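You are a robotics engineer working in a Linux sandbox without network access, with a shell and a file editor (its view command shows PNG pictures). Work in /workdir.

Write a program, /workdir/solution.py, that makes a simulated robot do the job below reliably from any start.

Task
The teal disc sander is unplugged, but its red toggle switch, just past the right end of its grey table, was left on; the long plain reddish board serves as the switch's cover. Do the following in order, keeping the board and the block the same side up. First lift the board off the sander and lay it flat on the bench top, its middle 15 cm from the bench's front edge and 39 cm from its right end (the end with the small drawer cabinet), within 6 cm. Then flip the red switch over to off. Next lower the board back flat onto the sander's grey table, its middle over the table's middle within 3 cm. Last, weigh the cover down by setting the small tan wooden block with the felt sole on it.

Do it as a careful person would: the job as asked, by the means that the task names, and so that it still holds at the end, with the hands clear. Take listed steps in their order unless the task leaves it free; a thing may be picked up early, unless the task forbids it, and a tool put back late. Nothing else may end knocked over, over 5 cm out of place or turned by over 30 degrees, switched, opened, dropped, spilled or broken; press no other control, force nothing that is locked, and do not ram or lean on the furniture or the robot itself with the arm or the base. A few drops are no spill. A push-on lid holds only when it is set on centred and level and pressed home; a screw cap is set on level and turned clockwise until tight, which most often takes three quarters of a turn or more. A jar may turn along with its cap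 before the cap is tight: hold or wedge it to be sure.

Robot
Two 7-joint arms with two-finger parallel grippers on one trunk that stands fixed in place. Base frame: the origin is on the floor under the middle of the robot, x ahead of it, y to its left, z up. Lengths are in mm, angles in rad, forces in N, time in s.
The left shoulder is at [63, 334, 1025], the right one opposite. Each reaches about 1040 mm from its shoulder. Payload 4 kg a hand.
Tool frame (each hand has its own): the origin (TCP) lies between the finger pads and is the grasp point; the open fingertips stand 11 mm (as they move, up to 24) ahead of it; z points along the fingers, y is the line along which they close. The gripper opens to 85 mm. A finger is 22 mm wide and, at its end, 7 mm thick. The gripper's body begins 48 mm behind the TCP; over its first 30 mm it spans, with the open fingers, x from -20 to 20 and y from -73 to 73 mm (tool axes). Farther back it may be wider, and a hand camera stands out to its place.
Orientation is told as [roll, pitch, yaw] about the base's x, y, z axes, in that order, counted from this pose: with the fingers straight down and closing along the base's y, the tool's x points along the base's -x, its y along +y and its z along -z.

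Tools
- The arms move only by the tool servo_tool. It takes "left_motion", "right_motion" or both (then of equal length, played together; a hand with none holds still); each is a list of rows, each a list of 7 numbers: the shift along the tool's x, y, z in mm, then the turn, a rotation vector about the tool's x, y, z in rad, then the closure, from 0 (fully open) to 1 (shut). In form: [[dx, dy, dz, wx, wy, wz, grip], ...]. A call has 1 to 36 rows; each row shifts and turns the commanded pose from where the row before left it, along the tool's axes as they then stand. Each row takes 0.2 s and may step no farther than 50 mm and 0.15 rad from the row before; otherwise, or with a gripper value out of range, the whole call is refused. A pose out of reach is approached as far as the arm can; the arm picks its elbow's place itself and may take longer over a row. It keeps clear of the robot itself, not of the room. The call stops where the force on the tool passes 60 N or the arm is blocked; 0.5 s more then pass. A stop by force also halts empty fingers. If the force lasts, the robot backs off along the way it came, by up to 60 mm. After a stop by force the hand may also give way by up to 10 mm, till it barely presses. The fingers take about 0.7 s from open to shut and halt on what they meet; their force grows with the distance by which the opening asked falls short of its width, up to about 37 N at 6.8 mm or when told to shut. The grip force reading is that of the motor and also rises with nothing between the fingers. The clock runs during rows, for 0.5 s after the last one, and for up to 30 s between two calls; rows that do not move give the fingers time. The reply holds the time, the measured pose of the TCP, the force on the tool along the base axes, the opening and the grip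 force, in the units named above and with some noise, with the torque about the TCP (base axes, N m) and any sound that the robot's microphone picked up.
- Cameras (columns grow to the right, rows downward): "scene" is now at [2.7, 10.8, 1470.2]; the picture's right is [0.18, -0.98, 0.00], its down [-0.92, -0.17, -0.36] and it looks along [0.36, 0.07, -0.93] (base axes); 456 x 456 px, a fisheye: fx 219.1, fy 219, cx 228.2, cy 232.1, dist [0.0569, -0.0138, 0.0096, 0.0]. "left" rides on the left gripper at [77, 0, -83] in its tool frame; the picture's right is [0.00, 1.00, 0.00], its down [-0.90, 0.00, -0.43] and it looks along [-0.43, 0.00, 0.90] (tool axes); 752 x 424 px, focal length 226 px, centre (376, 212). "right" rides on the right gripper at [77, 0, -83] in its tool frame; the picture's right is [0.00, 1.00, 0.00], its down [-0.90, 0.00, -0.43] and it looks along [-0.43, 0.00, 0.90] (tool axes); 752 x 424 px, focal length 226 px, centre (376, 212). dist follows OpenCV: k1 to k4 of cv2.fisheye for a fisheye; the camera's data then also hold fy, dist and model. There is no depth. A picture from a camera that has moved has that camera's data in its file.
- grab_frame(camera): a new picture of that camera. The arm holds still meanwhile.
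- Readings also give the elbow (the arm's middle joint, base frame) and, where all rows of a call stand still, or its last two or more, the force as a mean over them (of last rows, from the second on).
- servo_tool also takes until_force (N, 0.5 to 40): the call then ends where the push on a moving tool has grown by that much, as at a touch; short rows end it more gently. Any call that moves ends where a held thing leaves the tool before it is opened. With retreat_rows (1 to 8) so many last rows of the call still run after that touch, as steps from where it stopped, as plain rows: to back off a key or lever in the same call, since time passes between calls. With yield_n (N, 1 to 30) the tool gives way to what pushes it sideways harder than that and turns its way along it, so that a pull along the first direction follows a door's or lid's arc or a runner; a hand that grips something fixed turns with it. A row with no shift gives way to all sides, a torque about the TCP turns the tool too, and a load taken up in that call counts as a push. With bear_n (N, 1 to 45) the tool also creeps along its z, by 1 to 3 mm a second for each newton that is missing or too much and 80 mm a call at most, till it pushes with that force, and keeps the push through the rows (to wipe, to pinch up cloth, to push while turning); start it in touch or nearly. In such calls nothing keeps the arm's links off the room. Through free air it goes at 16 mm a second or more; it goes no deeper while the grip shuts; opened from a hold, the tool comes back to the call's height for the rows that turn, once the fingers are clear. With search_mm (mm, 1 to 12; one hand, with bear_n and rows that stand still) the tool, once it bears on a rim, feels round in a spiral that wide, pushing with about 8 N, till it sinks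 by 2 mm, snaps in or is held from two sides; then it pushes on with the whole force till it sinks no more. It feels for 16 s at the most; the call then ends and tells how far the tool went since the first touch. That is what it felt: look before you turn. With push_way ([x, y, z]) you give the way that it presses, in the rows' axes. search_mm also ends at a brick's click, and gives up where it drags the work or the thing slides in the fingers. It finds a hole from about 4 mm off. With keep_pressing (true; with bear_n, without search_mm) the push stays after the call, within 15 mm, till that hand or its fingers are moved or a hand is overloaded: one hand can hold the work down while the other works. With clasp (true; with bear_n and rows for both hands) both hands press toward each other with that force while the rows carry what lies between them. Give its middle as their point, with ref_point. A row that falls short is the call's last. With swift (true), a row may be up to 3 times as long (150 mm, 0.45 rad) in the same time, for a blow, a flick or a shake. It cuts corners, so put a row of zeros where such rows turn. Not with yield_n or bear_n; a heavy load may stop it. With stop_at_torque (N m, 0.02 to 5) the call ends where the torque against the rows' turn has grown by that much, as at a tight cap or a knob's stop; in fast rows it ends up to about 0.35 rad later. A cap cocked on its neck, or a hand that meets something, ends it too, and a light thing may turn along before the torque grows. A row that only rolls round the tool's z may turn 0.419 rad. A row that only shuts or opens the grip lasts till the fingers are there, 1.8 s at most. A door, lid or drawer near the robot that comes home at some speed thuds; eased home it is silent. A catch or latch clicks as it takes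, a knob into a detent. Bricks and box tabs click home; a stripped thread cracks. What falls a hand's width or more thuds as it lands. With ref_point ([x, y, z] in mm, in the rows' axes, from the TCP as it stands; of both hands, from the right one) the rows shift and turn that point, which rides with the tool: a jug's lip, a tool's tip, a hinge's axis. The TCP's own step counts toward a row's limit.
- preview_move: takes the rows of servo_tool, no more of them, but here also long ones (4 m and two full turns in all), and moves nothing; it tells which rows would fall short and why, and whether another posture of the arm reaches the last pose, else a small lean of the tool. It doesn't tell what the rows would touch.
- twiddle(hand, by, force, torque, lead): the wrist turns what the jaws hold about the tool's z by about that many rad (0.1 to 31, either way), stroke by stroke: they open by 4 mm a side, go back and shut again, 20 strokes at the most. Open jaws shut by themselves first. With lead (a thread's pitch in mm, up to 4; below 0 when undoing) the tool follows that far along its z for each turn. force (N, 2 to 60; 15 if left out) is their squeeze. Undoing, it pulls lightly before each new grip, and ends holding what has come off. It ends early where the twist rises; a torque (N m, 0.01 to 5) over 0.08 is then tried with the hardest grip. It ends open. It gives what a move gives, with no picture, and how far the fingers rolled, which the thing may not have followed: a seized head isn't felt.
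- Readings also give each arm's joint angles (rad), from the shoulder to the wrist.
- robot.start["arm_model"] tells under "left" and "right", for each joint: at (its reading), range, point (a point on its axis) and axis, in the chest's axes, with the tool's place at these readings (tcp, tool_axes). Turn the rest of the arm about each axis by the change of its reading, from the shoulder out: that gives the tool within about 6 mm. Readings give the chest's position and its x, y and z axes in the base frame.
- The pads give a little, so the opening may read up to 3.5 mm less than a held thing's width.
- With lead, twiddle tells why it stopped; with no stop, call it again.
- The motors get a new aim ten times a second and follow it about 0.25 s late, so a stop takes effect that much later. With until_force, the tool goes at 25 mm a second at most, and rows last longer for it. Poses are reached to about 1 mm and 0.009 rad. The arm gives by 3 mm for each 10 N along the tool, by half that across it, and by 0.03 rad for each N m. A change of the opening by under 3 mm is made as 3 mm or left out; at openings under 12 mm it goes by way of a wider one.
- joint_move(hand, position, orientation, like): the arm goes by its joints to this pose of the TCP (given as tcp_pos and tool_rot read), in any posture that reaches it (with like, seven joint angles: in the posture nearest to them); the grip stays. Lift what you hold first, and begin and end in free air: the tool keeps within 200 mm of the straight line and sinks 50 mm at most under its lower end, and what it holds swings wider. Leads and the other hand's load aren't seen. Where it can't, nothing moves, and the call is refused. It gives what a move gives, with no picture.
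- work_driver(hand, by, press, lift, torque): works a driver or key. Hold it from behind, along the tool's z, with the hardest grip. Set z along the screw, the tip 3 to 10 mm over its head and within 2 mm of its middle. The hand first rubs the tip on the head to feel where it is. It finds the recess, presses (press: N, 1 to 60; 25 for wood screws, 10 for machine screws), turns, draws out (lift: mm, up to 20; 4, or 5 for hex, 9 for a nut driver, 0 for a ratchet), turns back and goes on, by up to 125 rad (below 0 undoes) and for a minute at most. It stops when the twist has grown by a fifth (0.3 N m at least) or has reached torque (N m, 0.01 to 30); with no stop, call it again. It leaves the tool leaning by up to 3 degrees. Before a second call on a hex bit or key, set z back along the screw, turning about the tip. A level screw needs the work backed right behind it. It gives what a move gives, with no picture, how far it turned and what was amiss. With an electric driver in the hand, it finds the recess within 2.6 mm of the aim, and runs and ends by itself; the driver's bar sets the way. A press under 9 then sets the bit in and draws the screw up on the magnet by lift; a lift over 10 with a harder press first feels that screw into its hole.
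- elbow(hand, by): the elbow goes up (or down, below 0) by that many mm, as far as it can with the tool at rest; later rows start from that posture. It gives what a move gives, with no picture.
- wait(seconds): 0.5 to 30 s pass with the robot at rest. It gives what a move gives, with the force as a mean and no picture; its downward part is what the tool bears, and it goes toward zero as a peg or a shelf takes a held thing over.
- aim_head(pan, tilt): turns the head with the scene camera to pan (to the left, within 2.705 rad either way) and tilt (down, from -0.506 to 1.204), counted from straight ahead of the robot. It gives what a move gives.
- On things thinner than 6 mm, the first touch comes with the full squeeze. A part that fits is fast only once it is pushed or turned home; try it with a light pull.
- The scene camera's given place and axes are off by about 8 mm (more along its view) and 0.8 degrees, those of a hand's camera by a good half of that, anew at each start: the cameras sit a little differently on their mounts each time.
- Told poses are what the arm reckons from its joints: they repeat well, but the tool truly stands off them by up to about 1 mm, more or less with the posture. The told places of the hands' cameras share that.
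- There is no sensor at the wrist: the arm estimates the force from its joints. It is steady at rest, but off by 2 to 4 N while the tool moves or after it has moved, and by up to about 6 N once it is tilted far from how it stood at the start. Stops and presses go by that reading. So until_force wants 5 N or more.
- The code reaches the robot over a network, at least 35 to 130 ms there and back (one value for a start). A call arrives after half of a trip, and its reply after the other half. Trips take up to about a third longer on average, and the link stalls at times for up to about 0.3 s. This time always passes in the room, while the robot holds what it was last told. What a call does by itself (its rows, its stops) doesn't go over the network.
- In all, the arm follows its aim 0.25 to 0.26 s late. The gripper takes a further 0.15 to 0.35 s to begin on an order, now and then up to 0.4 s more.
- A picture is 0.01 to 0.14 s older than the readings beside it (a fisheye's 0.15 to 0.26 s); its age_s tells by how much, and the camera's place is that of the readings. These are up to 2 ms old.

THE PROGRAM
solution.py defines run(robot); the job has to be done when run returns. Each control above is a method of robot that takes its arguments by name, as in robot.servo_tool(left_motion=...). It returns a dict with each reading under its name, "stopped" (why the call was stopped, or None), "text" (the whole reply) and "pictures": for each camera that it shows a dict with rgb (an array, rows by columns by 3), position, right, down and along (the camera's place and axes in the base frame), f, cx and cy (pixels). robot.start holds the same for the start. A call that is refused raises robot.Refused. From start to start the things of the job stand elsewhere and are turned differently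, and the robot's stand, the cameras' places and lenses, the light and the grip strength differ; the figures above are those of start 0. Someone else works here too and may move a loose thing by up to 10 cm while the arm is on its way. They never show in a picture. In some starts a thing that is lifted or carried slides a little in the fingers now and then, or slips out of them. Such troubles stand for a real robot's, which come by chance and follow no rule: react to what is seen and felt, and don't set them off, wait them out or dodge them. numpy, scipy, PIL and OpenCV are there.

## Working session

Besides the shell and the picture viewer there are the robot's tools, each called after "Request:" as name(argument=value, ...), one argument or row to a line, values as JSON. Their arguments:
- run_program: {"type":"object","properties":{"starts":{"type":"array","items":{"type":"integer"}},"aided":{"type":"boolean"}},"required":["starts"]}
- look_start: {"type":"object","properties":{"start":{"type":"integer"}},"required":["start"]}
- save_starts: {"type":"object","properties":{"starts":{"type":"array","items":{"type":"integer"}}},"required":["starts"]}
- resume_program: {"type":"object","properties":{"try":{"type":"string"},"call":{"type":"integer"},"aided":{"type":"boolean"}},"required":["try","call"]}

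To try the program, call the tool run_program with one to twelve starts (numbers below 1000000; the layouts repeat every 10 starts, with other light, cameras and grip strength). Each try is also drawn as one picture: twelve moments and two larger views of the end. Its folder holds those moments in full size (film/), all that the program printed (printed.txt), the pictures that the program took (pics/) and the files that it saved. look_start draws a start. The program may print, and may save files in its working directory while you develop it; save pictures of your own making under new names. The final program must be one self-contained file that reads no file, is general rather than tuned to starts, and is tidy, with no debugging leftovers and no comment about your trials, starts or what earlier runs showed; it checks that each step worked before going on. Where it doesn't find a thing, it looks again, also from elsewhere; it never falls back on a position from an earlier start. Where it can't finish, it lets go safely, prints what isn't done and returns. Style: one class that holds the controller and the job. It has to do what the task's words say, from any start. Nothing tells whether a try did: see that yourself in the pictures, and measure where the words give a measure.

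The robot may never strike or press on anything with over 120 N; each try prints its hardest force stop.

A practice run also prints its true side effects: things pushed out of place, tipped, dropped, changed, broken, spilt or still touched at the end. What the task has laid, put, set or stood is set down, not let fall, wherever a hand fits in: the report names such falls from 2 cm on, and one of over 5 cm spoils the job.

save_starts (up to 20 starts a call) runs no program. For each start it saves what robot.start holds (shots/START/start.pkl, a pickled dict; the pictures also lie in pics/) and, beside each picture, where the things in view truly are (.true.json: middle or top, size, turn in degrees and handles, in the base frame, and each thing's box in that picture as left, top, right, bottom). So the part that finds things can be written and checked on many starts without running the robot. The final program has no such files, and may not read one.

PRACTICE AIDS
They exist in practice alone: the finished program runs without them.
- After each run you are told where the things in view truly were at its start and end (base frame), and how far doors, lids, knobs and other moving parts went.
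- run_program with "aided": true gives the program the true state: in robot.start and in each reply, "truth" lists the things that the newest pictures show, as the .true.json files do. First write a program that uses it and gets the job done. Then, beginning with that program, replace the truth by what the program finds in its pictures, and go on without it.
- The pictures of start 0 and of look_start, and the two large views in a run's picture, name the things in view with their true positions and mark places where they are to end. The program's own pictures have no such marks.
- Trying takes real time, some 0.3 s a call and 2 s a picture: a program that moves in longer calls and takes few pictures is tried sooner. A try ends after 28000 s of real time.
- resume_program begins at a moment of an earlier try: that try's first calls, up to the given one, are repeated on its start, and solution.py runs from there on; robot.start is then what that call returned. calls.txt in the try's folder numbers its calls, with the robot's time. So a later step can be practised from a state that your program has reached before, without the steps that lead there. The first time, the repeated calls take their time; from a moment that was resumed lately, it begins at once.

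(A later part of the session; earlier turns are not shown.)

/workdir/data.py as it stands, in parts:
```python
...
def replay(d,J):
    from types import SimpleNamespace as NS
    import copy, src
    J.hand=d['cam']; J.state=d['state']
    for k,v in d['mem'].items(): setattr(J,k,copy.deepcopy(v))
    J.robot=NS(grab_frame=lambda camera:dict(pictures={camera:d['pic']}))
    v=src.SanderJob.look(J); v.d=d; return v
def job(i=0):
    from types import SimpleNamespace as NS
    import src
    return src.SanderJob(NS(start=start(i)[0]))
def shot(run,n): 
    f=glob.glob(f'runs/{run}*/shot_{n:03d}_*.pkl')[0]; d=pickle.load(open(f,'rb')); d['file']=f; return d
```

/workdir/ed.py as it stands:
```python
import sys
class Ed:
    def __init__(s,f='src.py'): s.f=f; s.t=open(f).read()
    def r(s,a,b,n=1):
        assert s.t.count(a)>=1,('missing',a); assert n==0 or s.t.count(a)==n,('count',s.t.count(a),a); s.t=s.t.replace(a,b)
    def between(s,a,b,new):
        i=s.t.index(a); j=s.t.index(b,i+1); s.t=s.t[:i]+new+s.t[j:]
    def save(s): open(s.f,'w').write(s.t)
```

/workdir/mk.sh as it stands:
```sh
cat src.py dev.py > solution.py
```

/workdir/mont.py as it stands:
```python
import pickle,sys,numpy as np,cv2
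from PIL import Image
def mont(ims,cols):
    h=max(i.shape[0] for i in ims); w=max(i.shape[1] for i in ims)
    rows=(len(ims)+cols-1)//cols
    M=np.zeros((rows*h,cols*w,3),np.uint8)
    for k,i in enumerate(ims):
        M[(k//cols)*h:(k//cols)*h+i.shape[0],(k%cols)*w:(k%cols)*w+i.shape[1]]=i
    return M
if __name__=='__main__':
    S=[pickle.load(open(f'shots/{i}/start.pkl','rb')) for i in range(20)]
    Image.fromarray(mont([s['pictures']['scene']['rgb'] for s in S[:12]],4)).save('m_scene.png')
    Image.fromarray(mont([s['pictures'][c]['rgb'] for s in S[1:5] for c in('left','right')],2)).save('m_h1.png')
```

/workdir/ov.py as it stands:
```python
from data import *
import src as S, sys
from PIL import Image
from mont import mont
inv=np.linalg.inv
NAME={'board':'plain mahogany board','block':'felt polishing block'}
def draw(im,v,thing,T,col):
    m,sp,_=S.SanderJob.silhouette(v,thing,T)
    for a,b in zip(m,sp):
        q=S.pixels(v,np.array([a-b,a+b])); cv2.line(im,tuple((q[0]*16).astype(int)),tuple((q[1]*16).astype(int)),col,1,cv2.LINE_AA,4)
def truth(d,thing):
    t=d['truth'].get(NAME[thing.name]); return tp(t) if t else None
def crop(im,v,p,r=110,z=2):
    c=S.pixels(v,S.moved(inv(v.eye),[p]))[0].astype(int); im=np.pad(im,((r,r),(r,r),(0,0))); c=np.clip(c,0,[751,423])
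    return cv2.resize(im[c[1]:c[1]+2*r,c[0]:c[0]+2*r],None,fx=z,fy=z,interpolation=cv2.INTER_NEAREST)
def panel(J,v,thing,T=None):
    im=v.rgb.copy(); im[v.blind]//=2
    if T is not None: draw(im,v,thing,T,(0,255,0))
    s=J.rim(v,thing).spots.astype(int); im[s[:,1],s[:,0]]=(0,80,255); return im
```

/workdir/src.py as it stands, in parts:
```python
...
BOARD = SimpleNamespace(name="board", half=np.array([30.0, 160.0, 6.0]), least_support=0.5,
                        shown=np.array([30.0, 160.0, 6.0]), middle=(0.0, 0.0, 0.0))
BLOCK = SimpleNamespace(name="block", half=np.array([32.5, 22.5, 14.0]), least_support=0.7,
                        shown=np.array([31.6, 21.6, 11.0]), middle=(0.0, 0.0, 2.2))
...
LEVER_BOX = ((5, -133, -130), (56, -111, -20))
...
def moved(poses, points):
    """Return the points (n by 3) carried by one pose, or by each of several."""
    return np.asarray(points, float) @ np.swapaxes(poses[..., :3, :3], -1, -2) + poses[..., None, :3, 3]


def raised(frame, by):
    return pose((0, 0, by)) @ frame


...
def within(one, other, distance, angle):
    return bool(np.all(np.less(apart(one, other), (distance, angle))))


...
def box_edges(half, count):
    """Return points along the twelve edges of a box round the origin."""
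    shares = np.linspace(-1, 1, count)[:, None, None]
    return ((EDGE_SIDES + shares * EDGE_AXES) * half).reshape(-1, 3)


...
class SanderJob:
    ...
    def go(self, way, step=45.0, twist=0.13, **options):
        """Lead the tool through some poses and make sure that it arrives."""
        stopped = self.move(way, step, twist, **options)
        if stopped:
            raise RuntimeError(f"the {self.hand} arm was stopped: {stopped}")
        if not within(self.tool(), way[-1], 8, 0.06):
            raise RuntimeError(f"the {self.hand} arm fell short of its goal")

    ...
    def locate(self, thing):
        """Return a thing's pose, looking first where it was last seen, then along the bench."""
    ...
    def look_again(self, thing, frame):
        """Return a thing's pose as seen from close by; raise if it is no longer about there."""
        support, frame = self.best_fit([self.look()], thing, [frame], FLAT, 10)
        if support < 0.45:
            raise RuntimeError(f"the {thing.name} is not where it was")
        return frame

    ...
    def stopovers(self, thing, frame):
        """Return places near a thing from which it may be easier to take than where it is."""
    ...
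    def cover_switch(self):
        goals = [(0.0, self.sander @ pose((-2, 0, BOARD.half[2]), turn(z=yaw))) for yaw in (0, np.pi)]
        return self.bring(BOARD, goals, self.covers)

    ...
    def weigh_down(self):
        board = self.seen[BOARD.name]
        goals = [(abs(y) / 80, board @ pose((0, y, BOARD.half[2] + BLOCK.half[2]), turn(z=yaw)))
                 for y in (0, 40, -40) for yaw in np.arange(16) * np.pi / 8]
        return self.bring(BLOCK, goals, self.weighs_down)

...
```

Request:
run_program(
  starts=[0,1,2,3,4,5],
  aided=true,
)

```text
start 0: the program ran to its end; ended at 93 s after 33 calls; force stops 0; side effects: none; picture: runs/009_start0/film.png
truly, at the start (base frame, mm): plain mahogany board middle [558.0, -53.0, 1016.0], turned 0.0 degrees; sander table top [590.0, -50.0, 1010.0], turned 0.0 degrees; felt polishing block middle [744.0, 300.0, 894.0], turned -60.0 degrees; wax tin middle [580.0, 204.0, 895.0], turned -90.0 degrees; sanding disc middle [654.0, -50.0, 1015.0], turned to 0.0 degrees (shut 0.0, open 360.0)
truly, at the end (base frame, mm): plain mahogany board middle [558.0, -53.0, 1016.0], turned 0.0 degrees; side bench top top [738.0, 30.0, 880.0], turned -90.0 degrees; sander switch middle [632.0, -172.0, 966.0], turned to 24.0 degrees (shut -24.0, open 24.0); sander table top [590.0, -50.0, 1010.0], turned 0.0 degrees; felt polishing block middle [744.0, 300.0, 894.0], turned -60.0 degrees; wax tin middle [580.0, 204.0, 895.0], turned -90.0 degrees; sanding disc middle [654.0, -50.0, 1015.0], turned to 0.0 degrees (shut 0.0, open 360.0); oil pot middle [610.0, 444.0, 910.0], turned 0.0 degrees; disc sander plug middle [911.0, 200.0, 901.0], turned 0.0 degrees; disc sander cord middle [905.0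, 88.0, 911.0]; oil bottle cap middle [800.0, 520.0, 1043.0], turned -90.0 degrees; oil bottle middle [800.0, 520.0, 964.0], turned -90.0 degrees; wood offcut middle [533.0, -576.0, 891.0], turned -122.0 degrees
truly, parts that move: sanding disc turns from 0 (shut) to 360 (open) degrees: 0 at the start, 0 to 0 on the way, 0 at the end; sander switch turns from -24 (shut) to 24 (open) degrees: 24 at the start, 24 to 24 on the way, 24 at the end; top second small parts cabinet drawer slides from 0 (shut) to 125 (open) mm: 0 at the start, 0 to 0 on the way, 0 at the end; right side bench drawer slides from 0 (shut) to 385 (open) mm: 0 at the start, 0 to 0 on the way, 0 at the end; top left small parts cabinet drawer slides from 0 (shut) to 125 (open) mm: 0 at the start, 0 to 0 on the way, 0 at the end; water sprayer trigger turns from 0 (shut) to 20 (open) degrees: -0 at the start, -0 to -0 on the way, -0 at the end; left side bench drawer slides from 0 (shut) to 385 (open) mm: 0 at the start, 0 to 0 on the way, 0 at the end
Not planned B

start 1: the program ran to its end; ended at 108 s after 37 calls; force stops 0; side effects: none; picture: runs/009_start1/film.png
truly, at the start (base frame, mm): plain mahogany board middle [326.0, -544.0, 1016.0], turned -45.0 degrees; side bench top top [473.0, -571.0, 880.0], turned -135.0 degrees; sander table top [311.0, -523.0, 1010.0], turned -45.0 degrees; felt polishing block middle [656.0, -279.0, 894.0], turned 134.0 degrees; sanding disc middle [357.0, -569.0, 1015.0], turned to 0.0 degrees (shut 0.0, open 360.0); wax tin middle [489.0, -331.0, 895.0], turned -135.0 degrees; oil pot middle [680.0, -182.0, 910.0], turned -45.0 degrees
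truly, at the end (base frame, mm): plain mahogany board middle [326.0, -544.0, 1016.0], turned -45.0 degrees; sander table top [311.0, -523.0, 1010.0], turned -45.0 degrees; felt polishing block middle [657.0, -279.0, 894.0], turned 131.0 degrees; oil pot middle [680.0, -182.0, 910.0], turned -45.0 degrees; wax tin middle [489.0, -331.0, 895.0], turned -135.0 degrees; oil bottle middle [863.0, -268.0, 964.0], turned -135.0 degrees; oil bottle cap middle [863.0, -268.0, 1043.0], turned -135.0 degrees; mixing cup middle [772.0, -90.0, 910.0], turned -45.0 degrees; left side bench drawer middle [738.0, -131.0, 758.0], slid to 0.0 (shut 0.0, open 385.0); disc sander plug middle [715.0, -573.0, 901.0], turned -45.0 degrees; water sprayer middle [977.0, -224.0, 992.0], turned -45.0 degrees; water sprayer trigger middle [955.0, -202.0, 1060.0], turned to -0.0 degrees (shut 0.0, open 20.0); paint brush middle [914.0, -48.0, 887.0], turned 130.0 degrees; sanding disc middle [357.0, -569.0, 1015.0], turned to 0.0 degrees (shut 0.0, open 360.0)
truly, parts that move: sanding disc turns from 0 (shut) to 360 (open) degrees: 0 at the start, 0 to 0 on the way, 0 at the end; water sprayer trigger turns from 0 (shut) to 20 (open) degrees: -0 at the start, -0 to -0 on the way, -0 at the end; left side bench drawer slides from 0 (shut) to 385 (open) mm: 0 at the start, 0 to 0 on the way, 0 at the end
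Trying the right arm was stopped: stopped in row 28 (right hand): the arm was blocked (forearm on something ou

start 2: the program ran to its end; ended at 155 s after 53 calls; force stops 0; side effects: felt pad on the floor; picture: runs/009_start2/film.png
truly, at the start (base frame, mm): plain mahogany board middle [359.0, -495.0, 1016.0], turned -45.0 degrees; side bench top top [508.0, -536.0, 880.0], turned -135.0 degrees; sander table top [347.0, -488.0, 1010.0], turned -45.0 degrees; felt polishing block middle [462.0, -184.0, 894.0], turned -178.0 degrees; sanding disc middle [392.0, -533.0, 1015.0], turned to 0.0 degrees (shut 0.0, open 360.0); wax tin middle [531.0, -289.0, 895.0], turned -135.0 degrees; oil pot middle [722.0, -140.0, 910.0], turned -45.0 degrees
truly, at the end (base frame, mm): plain mahogany board middle [359.0, -495.0, 1016.0], turned -45.0 degrees; felt polishing block middle [627.0, -336.0, 14.0], turned -156.0 degrees; wax tin middle [531.0, -289.0, 895.0], turned -135.0 degrees; oil pot middle [722.0, -140.0, 910.0], turned -45.0 degrees; left side bench drawer middle [773.0, -95.0, 758.0], slid to 0.0 (shut 0.0, open 385.0); mixing cup middle [814.0, -48.0, 910.0], turned -45.0 degrees; sanding disc middle [392.0, -533.0, 1015.0], turned to 0.0 degrees (shut 0.0, open 360.0); oil bottle middle [898.0, -233.0, 964.0], turned -135.0 degrees; oil bottle cap middle [898.0, -233.0, 1043.0], turned -135.0 degrees
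truly, parts that move: sanding disc turns from 0 (shut) to 360 (open) degrees: 0 at the start, 0 to 0 on the way, 0 at the end; left side bench drawer slides from 0 (shut) to 385 (open) mm: 0 at the start, 0 to 0 on the way, 0 at the end
The A 10
Trying the fingers did not close squarely on the block

start 3: the program ran to its end; ended at 185 s after 66 calls; force stops 0; side effects: felt pad tipped; picture: runs/009_start3/film.png
truly, at the start (base frame, mm): plain mahogany board middle [471.0, 331.0, 1016.0], turned 45.0 degrees; side bench top top [536.0, 508.0, 880.0], turned -45.0 degrees; sander table top [488.0, 346.0, 1010.0], turned 45.0 degrees; felt polishing block middle [193.0, 605.0, 894.0], turned -36.0 degrees; sanding disc middle [534.0, 392.0, 1015.0], turned to 0.0 degrees (shut 0.0, open 360.0); wax tin middle [308.0, 512.0, 895.0], turned -45.0 degrees
truly, at the end (base frame, mm): 
truly, parts that move: sanding disc turns from 0 (shut) to 360 (open) degrees: 0 at the start, 0 to 0 on the way, 0 at the end; sander switch turns from -24 (shut) to 24 (open) degrees: 24 at the start, 24 to 24 on the way, 24 at the end; right side bench drawer slides from 0 (shut) to 385 (open) mm: 0 at the start, 0 to 0 on the way, 0 at the end; top left small parts cabinet drawer slides from 0 (shut) to 125 (open) mm: 0 at the start, 0 to 0 on the way, 0 at the end; middle left small parts cabinet drawer slides from 0 (shut) to 125 (open) mm: 0 at the start, 0 to 0 on the way, 0 at the end; top second small parts cabinet drawer slides from 0 (shut) to 125 (open) mm: 0 at the start, 0 to 0 on the way, 0 at the end; middle second small parts cabinet drawer slides from 0 (shut) to 125 (open) mm: 0 at the start, 0 to 0 on the way, 0 at the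 end; bottom left small parts cabinet drawer slides from 0 (shut) to 125 (open) mm: 0 at the start, 0 to 0 on the way, 0 at the end
The B 8
The U 10

start 4: the program ran to its end; ended at 79 s after 27 calls; force stops 0; side effects: none; picture: runs/009_start4/film.png
truly, at the start (base frame, mm): plain mahogany board middle [660.0, -49.0, 1016.0], turned 0.0 degrees; side bench top top [788.0, 30.0, 880.0], turned -90.0 degrees; sander switch middle [682.0, -172.0, 966.0], turned to 24.0 degrees (shut -24.0, open 24.0); sander table top [640.0, -50.0, 1010.0], turned 0.0 degrees; felt polishing block middle [678.0, 368.0, 894.0], turned -175.0 degrees; wax tin middle [630.0, 225.0, 895.0], turned -90.0 degrees; sanding disc middle [704.0, -50.0, 1015.0], turned to 0.0 degrees (shut 0.0, open 360.0)
truly, at the end (base frame, mm): plain mahogany board middle [660.0, -49.0, 1016.0], turned 0.0 degrees; side bench top top [788.0, 30.0, 880.0], turned -90.0 degrees; sander switch middle [682.0, -172.0, 966.0], turned to 24.0 degrees (shut -24.0, open 24.0); sander table top [640.0, -50.0, 1010.0], turned 0.0 degrees; felt polishing block middle [678.0, 368.0, 894.0], turned -175.0 degrees; oil pot middle [660.0, 465.0, 910.0], turned 0.0 degrees; wax tin middle [630.0, 225.0, 895.0], turned -90.0 degrees; mixing cup middle [660.0, 595.0, 910.0], turned 0.0 degrees; oil bottle cap middle [850.0, 520.0, 1043.0], turned -90.0 degrees; oil bottle middle [850.0, 520.0, 964.0], turned -90.0 degrees; left side bench drawer middle [664.0, 529.0, 758.0], slid to 0.0 (shut 0.0, open 385.0); water sprayer trigger middle [869.0, 645.0, 1060.0], turned to -0.0 degrees (shut 0.0, open 20.0)
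truly, parts that move: sander switch turns from -24 (shut) to 24 (open) degrees: 24 at the start, 24 to 24 on the way, 24 at the end; sanding disc turns from 0 (shut) to 360 (open) degrees: 0 at the start, 0 to 0 on the way, 0 at the end; top second small parts cabinet drawer slides from 0 (shut) to 125 (open) mm: 0 at the start, 0 to 0 on the way, 0 at the end; top left small parts cabinet drawer slides from 0 (shut) to 125 (open) mm: 0 at the start, 0 to 0 on the way, 0 at the end; right side bench drawer slides from 0 (shut) to 385 (open) mm: 0 at the start, 0 to 0 on the way, 0 at the end; middle second small parts cabinet drawer slides from 0 (shut) to 125 (open) mm: 0 at the start, 0 to 0 on the way, 0 at the end; water sprayer trigger turns from 0 (shut) to 20 (open) degrees: -0 at the start, -0 to -0 on the way, -0 at the end; left side bench drawer slides from 0 (shut) to 385 (open) mm: 0 at the start, 0 to 0 on the way, 0 at the end
Not planned B

start 5: the program ran to its end; ended at 123 s after 43 calls; force stops 0; side effects: none; picture: runs/009_start5/film.png
truly, at the start (base frame, mm): plain mahogany board middle [596.0, -4.0, 1016.0], turned 0.0 degrees; sander switch middle [632.0, -122.0, 966.0], turned to 24.0 degrees (shut -24.0, open 24.0); sander table top [590.0, 0.0, 1010.0], turned 0.0 degrees; felt polishing block middle [705.0, 306.0, 894.0], turned 34.0 degrees; sanding disc middle [654.0, 0.0, 1015.0], turned to 0.0 degrees (shut 0.0, open 360.0); wax tin middle [580.0, 274.0, 895.0], turned -90.0 degrees
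truly, at the end (base frame, mm): plain mahogany board middle [595.0, -3.0, 1016.0], turned -4.0 degrees; side bench top top [738.0, 80.0, 880.0], turned -90.0 degrees; sander table top [590.0, 0.0, 1010.0], turned 0.0 degrees; felt polishing block middle [708.0, 306.0, 894.0], turned 33.0 degrees; wax tin middle [580.0, 274.0, 895.0], turned -90.0 degrees; oil pot middle [610.0, 514.0, 910.0], turned 0.0 degrees; disc sander plug middle [911.0, 250.0, 901.0], turned 0.0 degrees; oil bottle middle [800.0, 570.0, 964.0], turned -90.0 degrees; disc sander cord middle [905.0, 138.0, 911.0]; oil bottle cap middle [800.0, 570.0, 1043.0], turned -90.0 degrees; left side bench drawer middle [614.0, 579.0, 758.0], slid to 0.0 (shut 0.0, open 385.0); mixing cup middle [610.0, 644.0, 910.0], turned 0.0 degrees; sanding disc middle [654.0, 0.0, 1015.0], turned to 0.0 degrees (shut 0.0, open 360.0); water sprayer middle [850.0, 694.0, 992.0], turned 0.0 degrees; wood offcut middle [533.0, -526.0, 891.0], turned -122.0 degrees; wood offcut middle [520.0, -570.0, 891.0], turned -82.0 degrees
truly, parts that move: sander switch turns from -24 (shut) to 24 (open) degrees: 24 at the start, 24 to 24 on the way, 24 at the end; sanding disc turns from 0 (shut) to 360 (open) degrees: 0 at the start, 0 to 0 on the way, 0 at the end; top second small parts cabinet drawer slides from 0 (shut) to 125 (open) mm: 0 at the start, 0 to 0 on the way, 0 at the end; top third small parts cabinet drawer slides from 0 (shut) to 125 (open) mm: 0 at the start, 0 to 0 on the way, 0 at the end; top left small parts cabinet drawer slides from 0 (shut) to 125 (open) mm: 0 at the start, 0 to 0 on the way, 0 at the end; middle second small parts cabinet drawer slides from 0 (shut) to 125 (open) mm: 0 at the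 start, 0 to 0 on the way, 0 at the end; right side bench drawer slides from 0 (shut) to 385 (open) mm: 0 at the start, 0 to 0 on the way, 0 at the end; water sprayer trigger turns from 0 (shut) to 20 (open) degrees: -0 at the start, -0 to -0 on the way, -0 at the end
Trying nothing took the load over
```

```bash
cd /workdir; for s in 1 2 3 5; do echo == $s; tail -n +3 runs/009_start$s/log.txt | grep -v calib | cut -c1-200; done; cat > t7.py <<'E'
from ov import *
J=job(0); ims=[]
for run,n in [('009_start2',10),('009_start2',11),('009_start3',8),('009_start3',9),('009_start3',10),('009_start3',11)]:
    d=shot(run,n); v=replay(d,J); t=d['truth'].get(NAME['block']); print(n,t)
    ims.append(crop(v.rgb,v,t['centre'],r=50,z=4))
Image.fromarray(mont(ims,3)).save('v.png')
E
python t7.py
```

```text
== 1
   57 #7 find block (74.5,418.0,-116.0 y177.7 t0.0) 0.96 0.6s
   71 #9 find block (73.9,417.6,-116.0 y176.1 t0.0) 1.00 0.3s
   71 plan right c2.91 grip [-4.1  0.  15.3] cam [-0.97, 0.0, -0.26] stops 4 (109.3,453.0,-97.5 y-75.0 t90.0) 0.7s
   97   servo stopped in row 28 (right hand): the arm was blocked (forearm on something outsid [] F [-2.4, 1.6, -2.4] w 44.7 (108.4,437.2,-65.2 y76
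   97   go err 5.9 0.248 [-1.0, 1.26, -1.23, 1.62, -0.13, 0.4, 1.39] [-0.43, 0.95, 0.0, 1.51, -1.48, 1.31, 2.44]
  106   servo stopped in row 7 (right hand): the force on the tool changed by as much as was a [] F [0.2, 0.9, 0.7] w 44.7 (78.6,417.2,-100.6 y-4
Trying the right arm was stopped: stopped in row 28 (right hand): the arm was blocked (forearm on something outside); the commanded pose is now the measured one
== 2
   56 #7 find block (-129.8,297.2,-116.0 y46.5 t0.0) 1.00 0.5s
   72 #9 find block (-129.2,297.7,-116.0 y47.5 t0.0) 0.99 0.3s
   72 plan right c3.72 grip [ 0.   5.9 10.2] cam [0.0, 0.87, -0.5] stops 4 (-164.3,333.3,-107.5 y-105.5 t90.0) 1.8s
  100   servo  ['heard: thud'] F [-1.6, 3.4, -0.1] w 85.2 (-174.0,336.2,-99.6 y-
The A 10
  103   go err 0.7 0.005 [1.86, 0.25, 1.01, 1.58, 0.63, 1.36, -2.32] [1.08, 0.18, 0.0, 1.56, 0.83, 1.52, -2.51]
  130 plan right c3.45 grip [ 0.   8.3 -8.3] cam [0.0, 0.71, 0.71] stops 4 (-199.3,368.9,-116.0 y-105.5 t180.0) 1.2s
Trying the fingers did not close squarely on the block
== 3
   55 #7 find block (-25.0,393.2,-116.0 y99.6 t0.0) 1.00 0.6s
   55 plan left c3.53 grip [-11.2   0.   11.2] cam [0.71, -0.0, 0.71] stops 4 (-25.0,393.2,-97.5 y-45.0 t90.0) 0.7s
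The B 8
  126 plan left c7.95 grip [ -7.9   0.  -13.7] cam [-0.87, 0.0, 0.5] stops 4 (-25.0,393.2,-116.0 y135.0 t180.0) 1.2s
  135   go err 7.7 0.029 [-2.07, 0.52, 0.12, 2.25, -0.89, 1.33, 2.88] [-2.14, 0.54, 0.0, 2.24, -0.87, 1.27, 2.82]
The U 10
== 5
   80 #10 find block (117.9,306.1,-116.0 y32.8 t0.0) 0.93 0.5s
   80 plan left c2.96 grip [ 0.   5.9 10.2] cam [0.0, 0.87, -0.5] stops 4 (117.7,356.1,-107.5 y-29.7 t90.0) 0.7s
  110   servo stopped in row 12 (left hand): the arm was blocked (hand on something outside);  [] F [-1.9, 0.8, -2.7] w 65.1 (121.3,346.4,-91.0 y66
  113   servo stopped in row 11 (left hand): the arm was blocked (hand on something outside);  [] F [-1.6, 0.6, -1.3] w 65.1 (124.8,348.2,-91.8 y68
  120   servo stopped in row 6 (left hand): the force on the tool changed by as much as was as [] F [1.4, -0.6, 2.0] w 65.1 (114.8,309.9,-105.5 y1
Trying nothing took the load over
10 {'name': 'felt polishing block', 'centre': [627.0, -336.0, 14.0], 'size': [65.0, 45.0, 28.0], 'yaw': -156.0, 'tilt': 0, 'foot_top_z': [0.0, 28.0]}
11 {'name': 'felt polishing block', 'centre': [627.0, -336.0, 14.0], 'size': [65.0, 45.0, 28.0], 'yaw': -156.0, 'tilt': 0, 'foot_top_z': [0.0, 28.0]}
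8 {'name': 'felt polishing block', 'centre': [193.0, 606.0, 912.0], 'size': [65.0, 45.0, 28.0], 'yaw': 0.0, 'tilt': 90, 'foot_top_z': [880.0, 945.0]}
9 {'name': 'felt polishing block', 'centre': [193.0, 606.0, 912.0], 'size': [65.0, 45.0, 28.0], 'yaw': 0.0, 'tilt': 90, 'foot_top_z': [880.0, 945.0]}
10 NoneTraceback (most recent call last):
  File "/workdir/t7.py", line 5, in <module>
    ims.append(crop(v.rgb,v,t['centre'],r=50,z=4))
                            ~^^^^^^^^^^
TypeError: 'NoneType' object is not subscriptable
```

View /workdir/v.png

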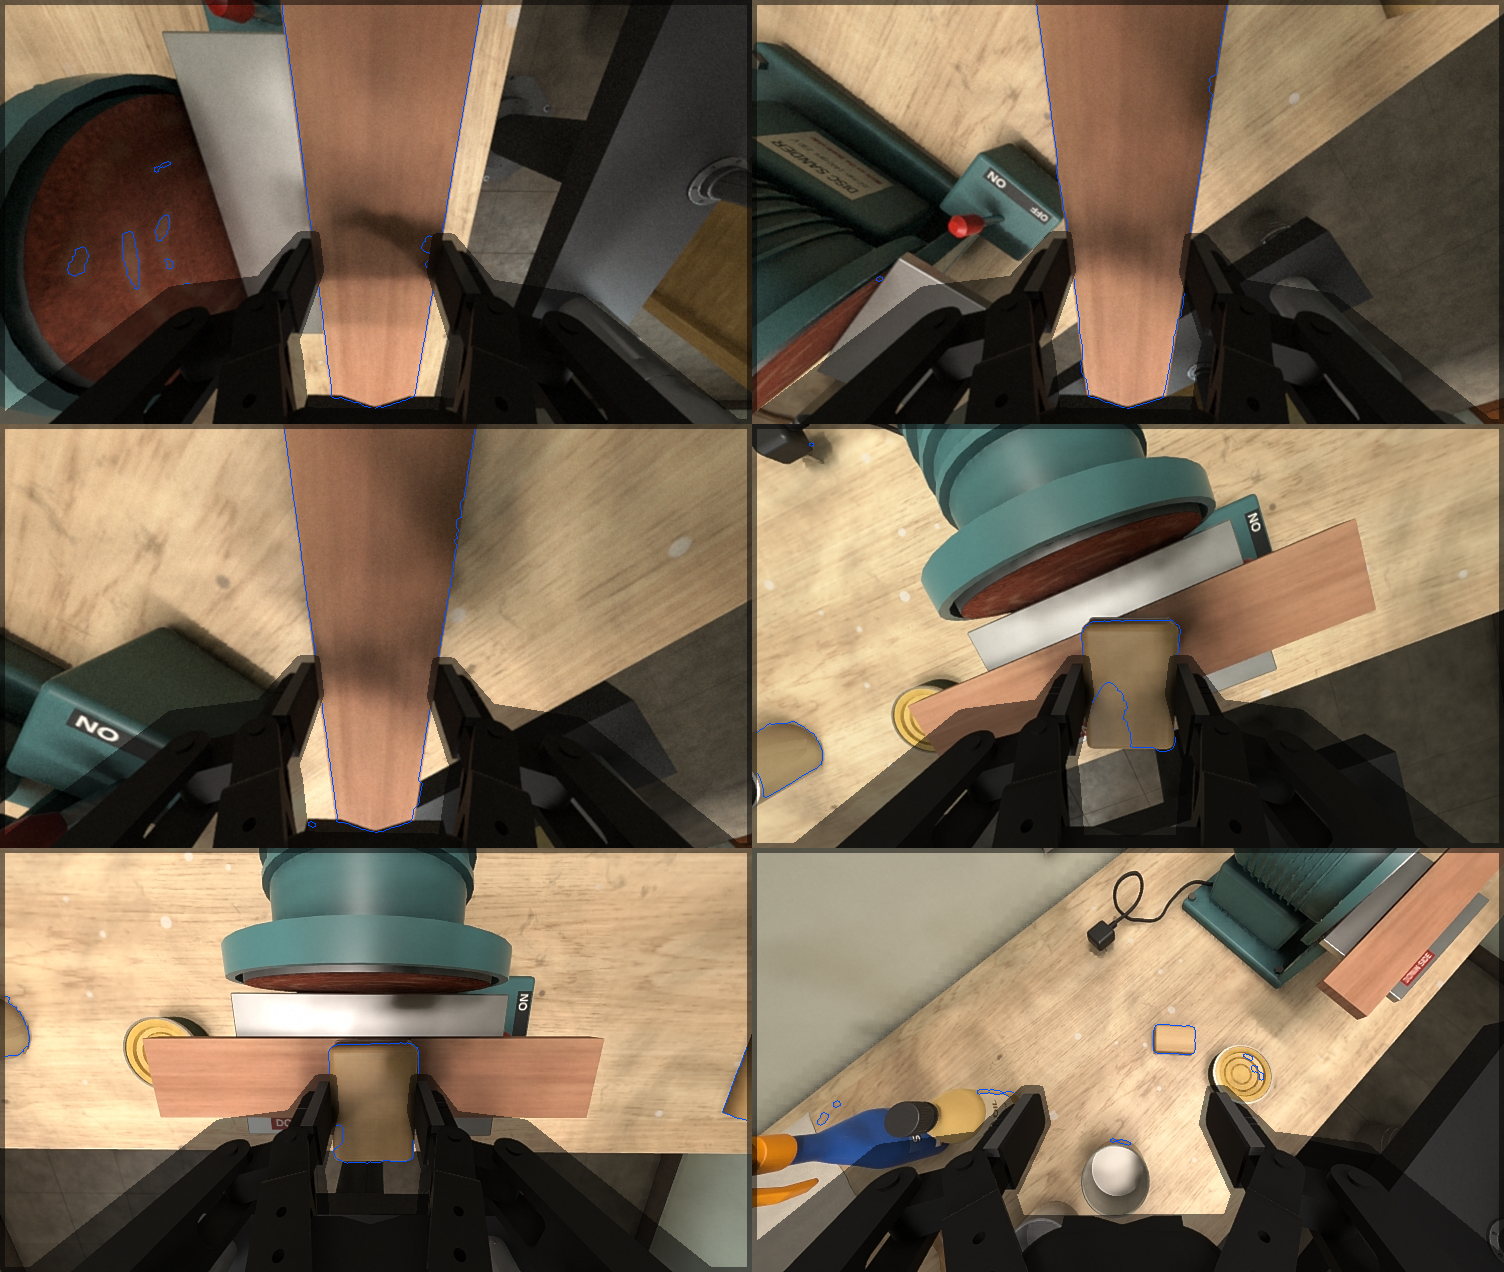

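```bash
cd /workdir; cat > t7.py <<'E'
from ov import *
J=job(0); ims=[]
for run,n in [('009_start3',6),('009_start3',8),('009_start3',9),('009_start3',7),('009_start3',10),('009_start3',11)]:
    d=shot(run,n); v=replay(d,J); t=d['truth'].get(NAME['block']); print(n,t)
    ims.append(crop(v.rgb,v,(193,606,900),r=45,z=4))
Image.fromarray(mont(ims,3)).save('v.png')
E
python t7.py
```

```text
6 {'name': 'felt polishing block', 'centre': [193.0, 605.0, 894.0], 'size': [65.0, 45.0, 28.0], 'yaw': -36.0, 'tilt': 0, 'foot_top_z': [880.0, 908.0]}
8 {'name': 'felt polishing block', 'centre': [193.0, 606.0, 912.0], 'size': [65.0, 45.0, 28.0], 'yaw': 0.0, 'tilt': 90, 'foot_top_z': [880.0, 945.0]}
9 {'name': 'felt polishing block', 'centre': [193.0, 606.0, 912.0], 'size': [65.0, 45.0, 28.0], 'yaw': 0.0, 'tilt': 90, 'foot_top_z': [880.0, 945.0]}
7 {'name': 'felt polishing block', 'centre': [193.0, 605.0, 894.0], 'size': [65.0, 45.0, 28.0], 'yaw': -36.0, 'tilt': 0, 'foot_top_z': [880.0, 908.0]}
10 None
11 None
```

View /workdir/v.png

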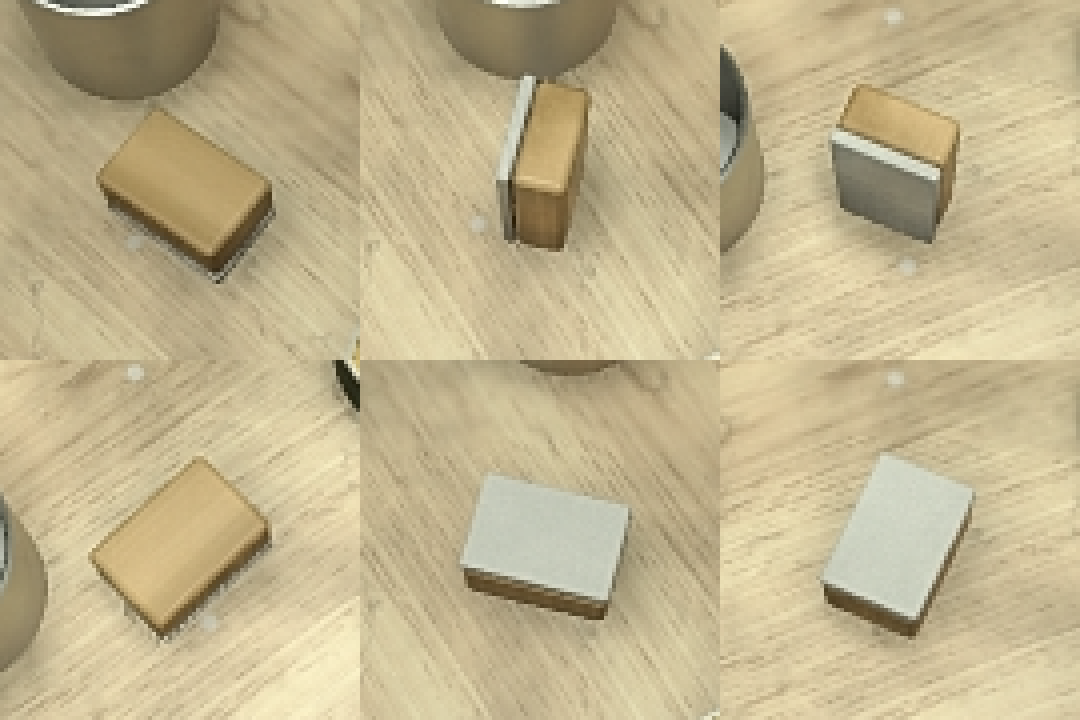

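```bash
cd /workdir; cp src.py src_v1.py; cat > e1.py <<'E'
from ed import Ed
e=Ed()
e.r('TRIES = 8','TRIES = 12')
e.r('palm = box_edges(np.array([22.0, 36.0, 10.0]), 2) + (0, 0, -66)','palm = box_edges(np.array([23.0, 36.0, 12.0]), 2) + (0, 0, -64)')
e.r('''        if support > thing.least_support and not within(frame, expected, 4, 0.04):
''','''        edges = box_edges(thing.half, 2)
        if support > thing.least_support and norm(moved(frame, edges) - moved(expected, edges), axis=1).max() > 10:
''')
e.r('''        boxes = [(self.sander, LEVER_BOX)]
        if thing is BLOCK and BOARD.name in self.seen:
            boxes.append((self.seen[BOARD.name], (-BOARD.half, BOARD.half)))
        return boxes
''','''        other = BLOCK if thing is BOARD else BOARD
        boxes = [(self.sander, LEVER_BOX)]
        if other.name in self.seen:
            boxes.append((self.seen[other.name], (-other.half, other.half)))
        return boxes
''')
e.r('''            self.go([raised(plan.end @ held, 15)], 8, 0.05)
''','''            if thing is BLOCK and plan.end[2, 3] > self.sander[2, 3]:
                self.look_again(BOARD, self.seen[BOARD.name])
            self.go([raised(plan.end @ held, 15)], 8, 0.05)
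''')
e.r('''        plan = self.plan(thing, frame, goals) or self.plan(thing, frame, self.stopovers(thing, frame))
''','''        if thing is BOARD and BLOCK.name in self.seen and self.locate(BLOCK)[2, 3] > frame[2, 3]:
            thing, frame, goals = BLOCK, self.seen[BLOCK.name], []
        plan = goals and self.plan(thing, frame, goals) or self.plan(thing, frame, self.stopovers(thing, frame))
''')
e.r('''    def weigh_down(self):
        board = self.seen[BOARD.name]
''','''    def weigh_down(self):
        if not self.cover_switch():
            return False
        board = self.seen[BOARD.name]
''')
e.save()
E
python e1.py; sh mk.sh; cat > t7.py <<'E'
from ov import *
J=job(0); ims=[]
for run,n,thing in [('008_start20',10,S.BOARD),('008_start24',11,S.BOARD),('008_start22',36,S.BLOCK),('008_start20',37,S.BLOCK)]:
    d=shot(run,n); v=replay(d,J)
    ims.append(panel(J,v,thing,None)[200:,150:600])
Image.fromarray(mont(ims,2)).save('v.png')
E
python t7.py
```

```text
(no output)
```

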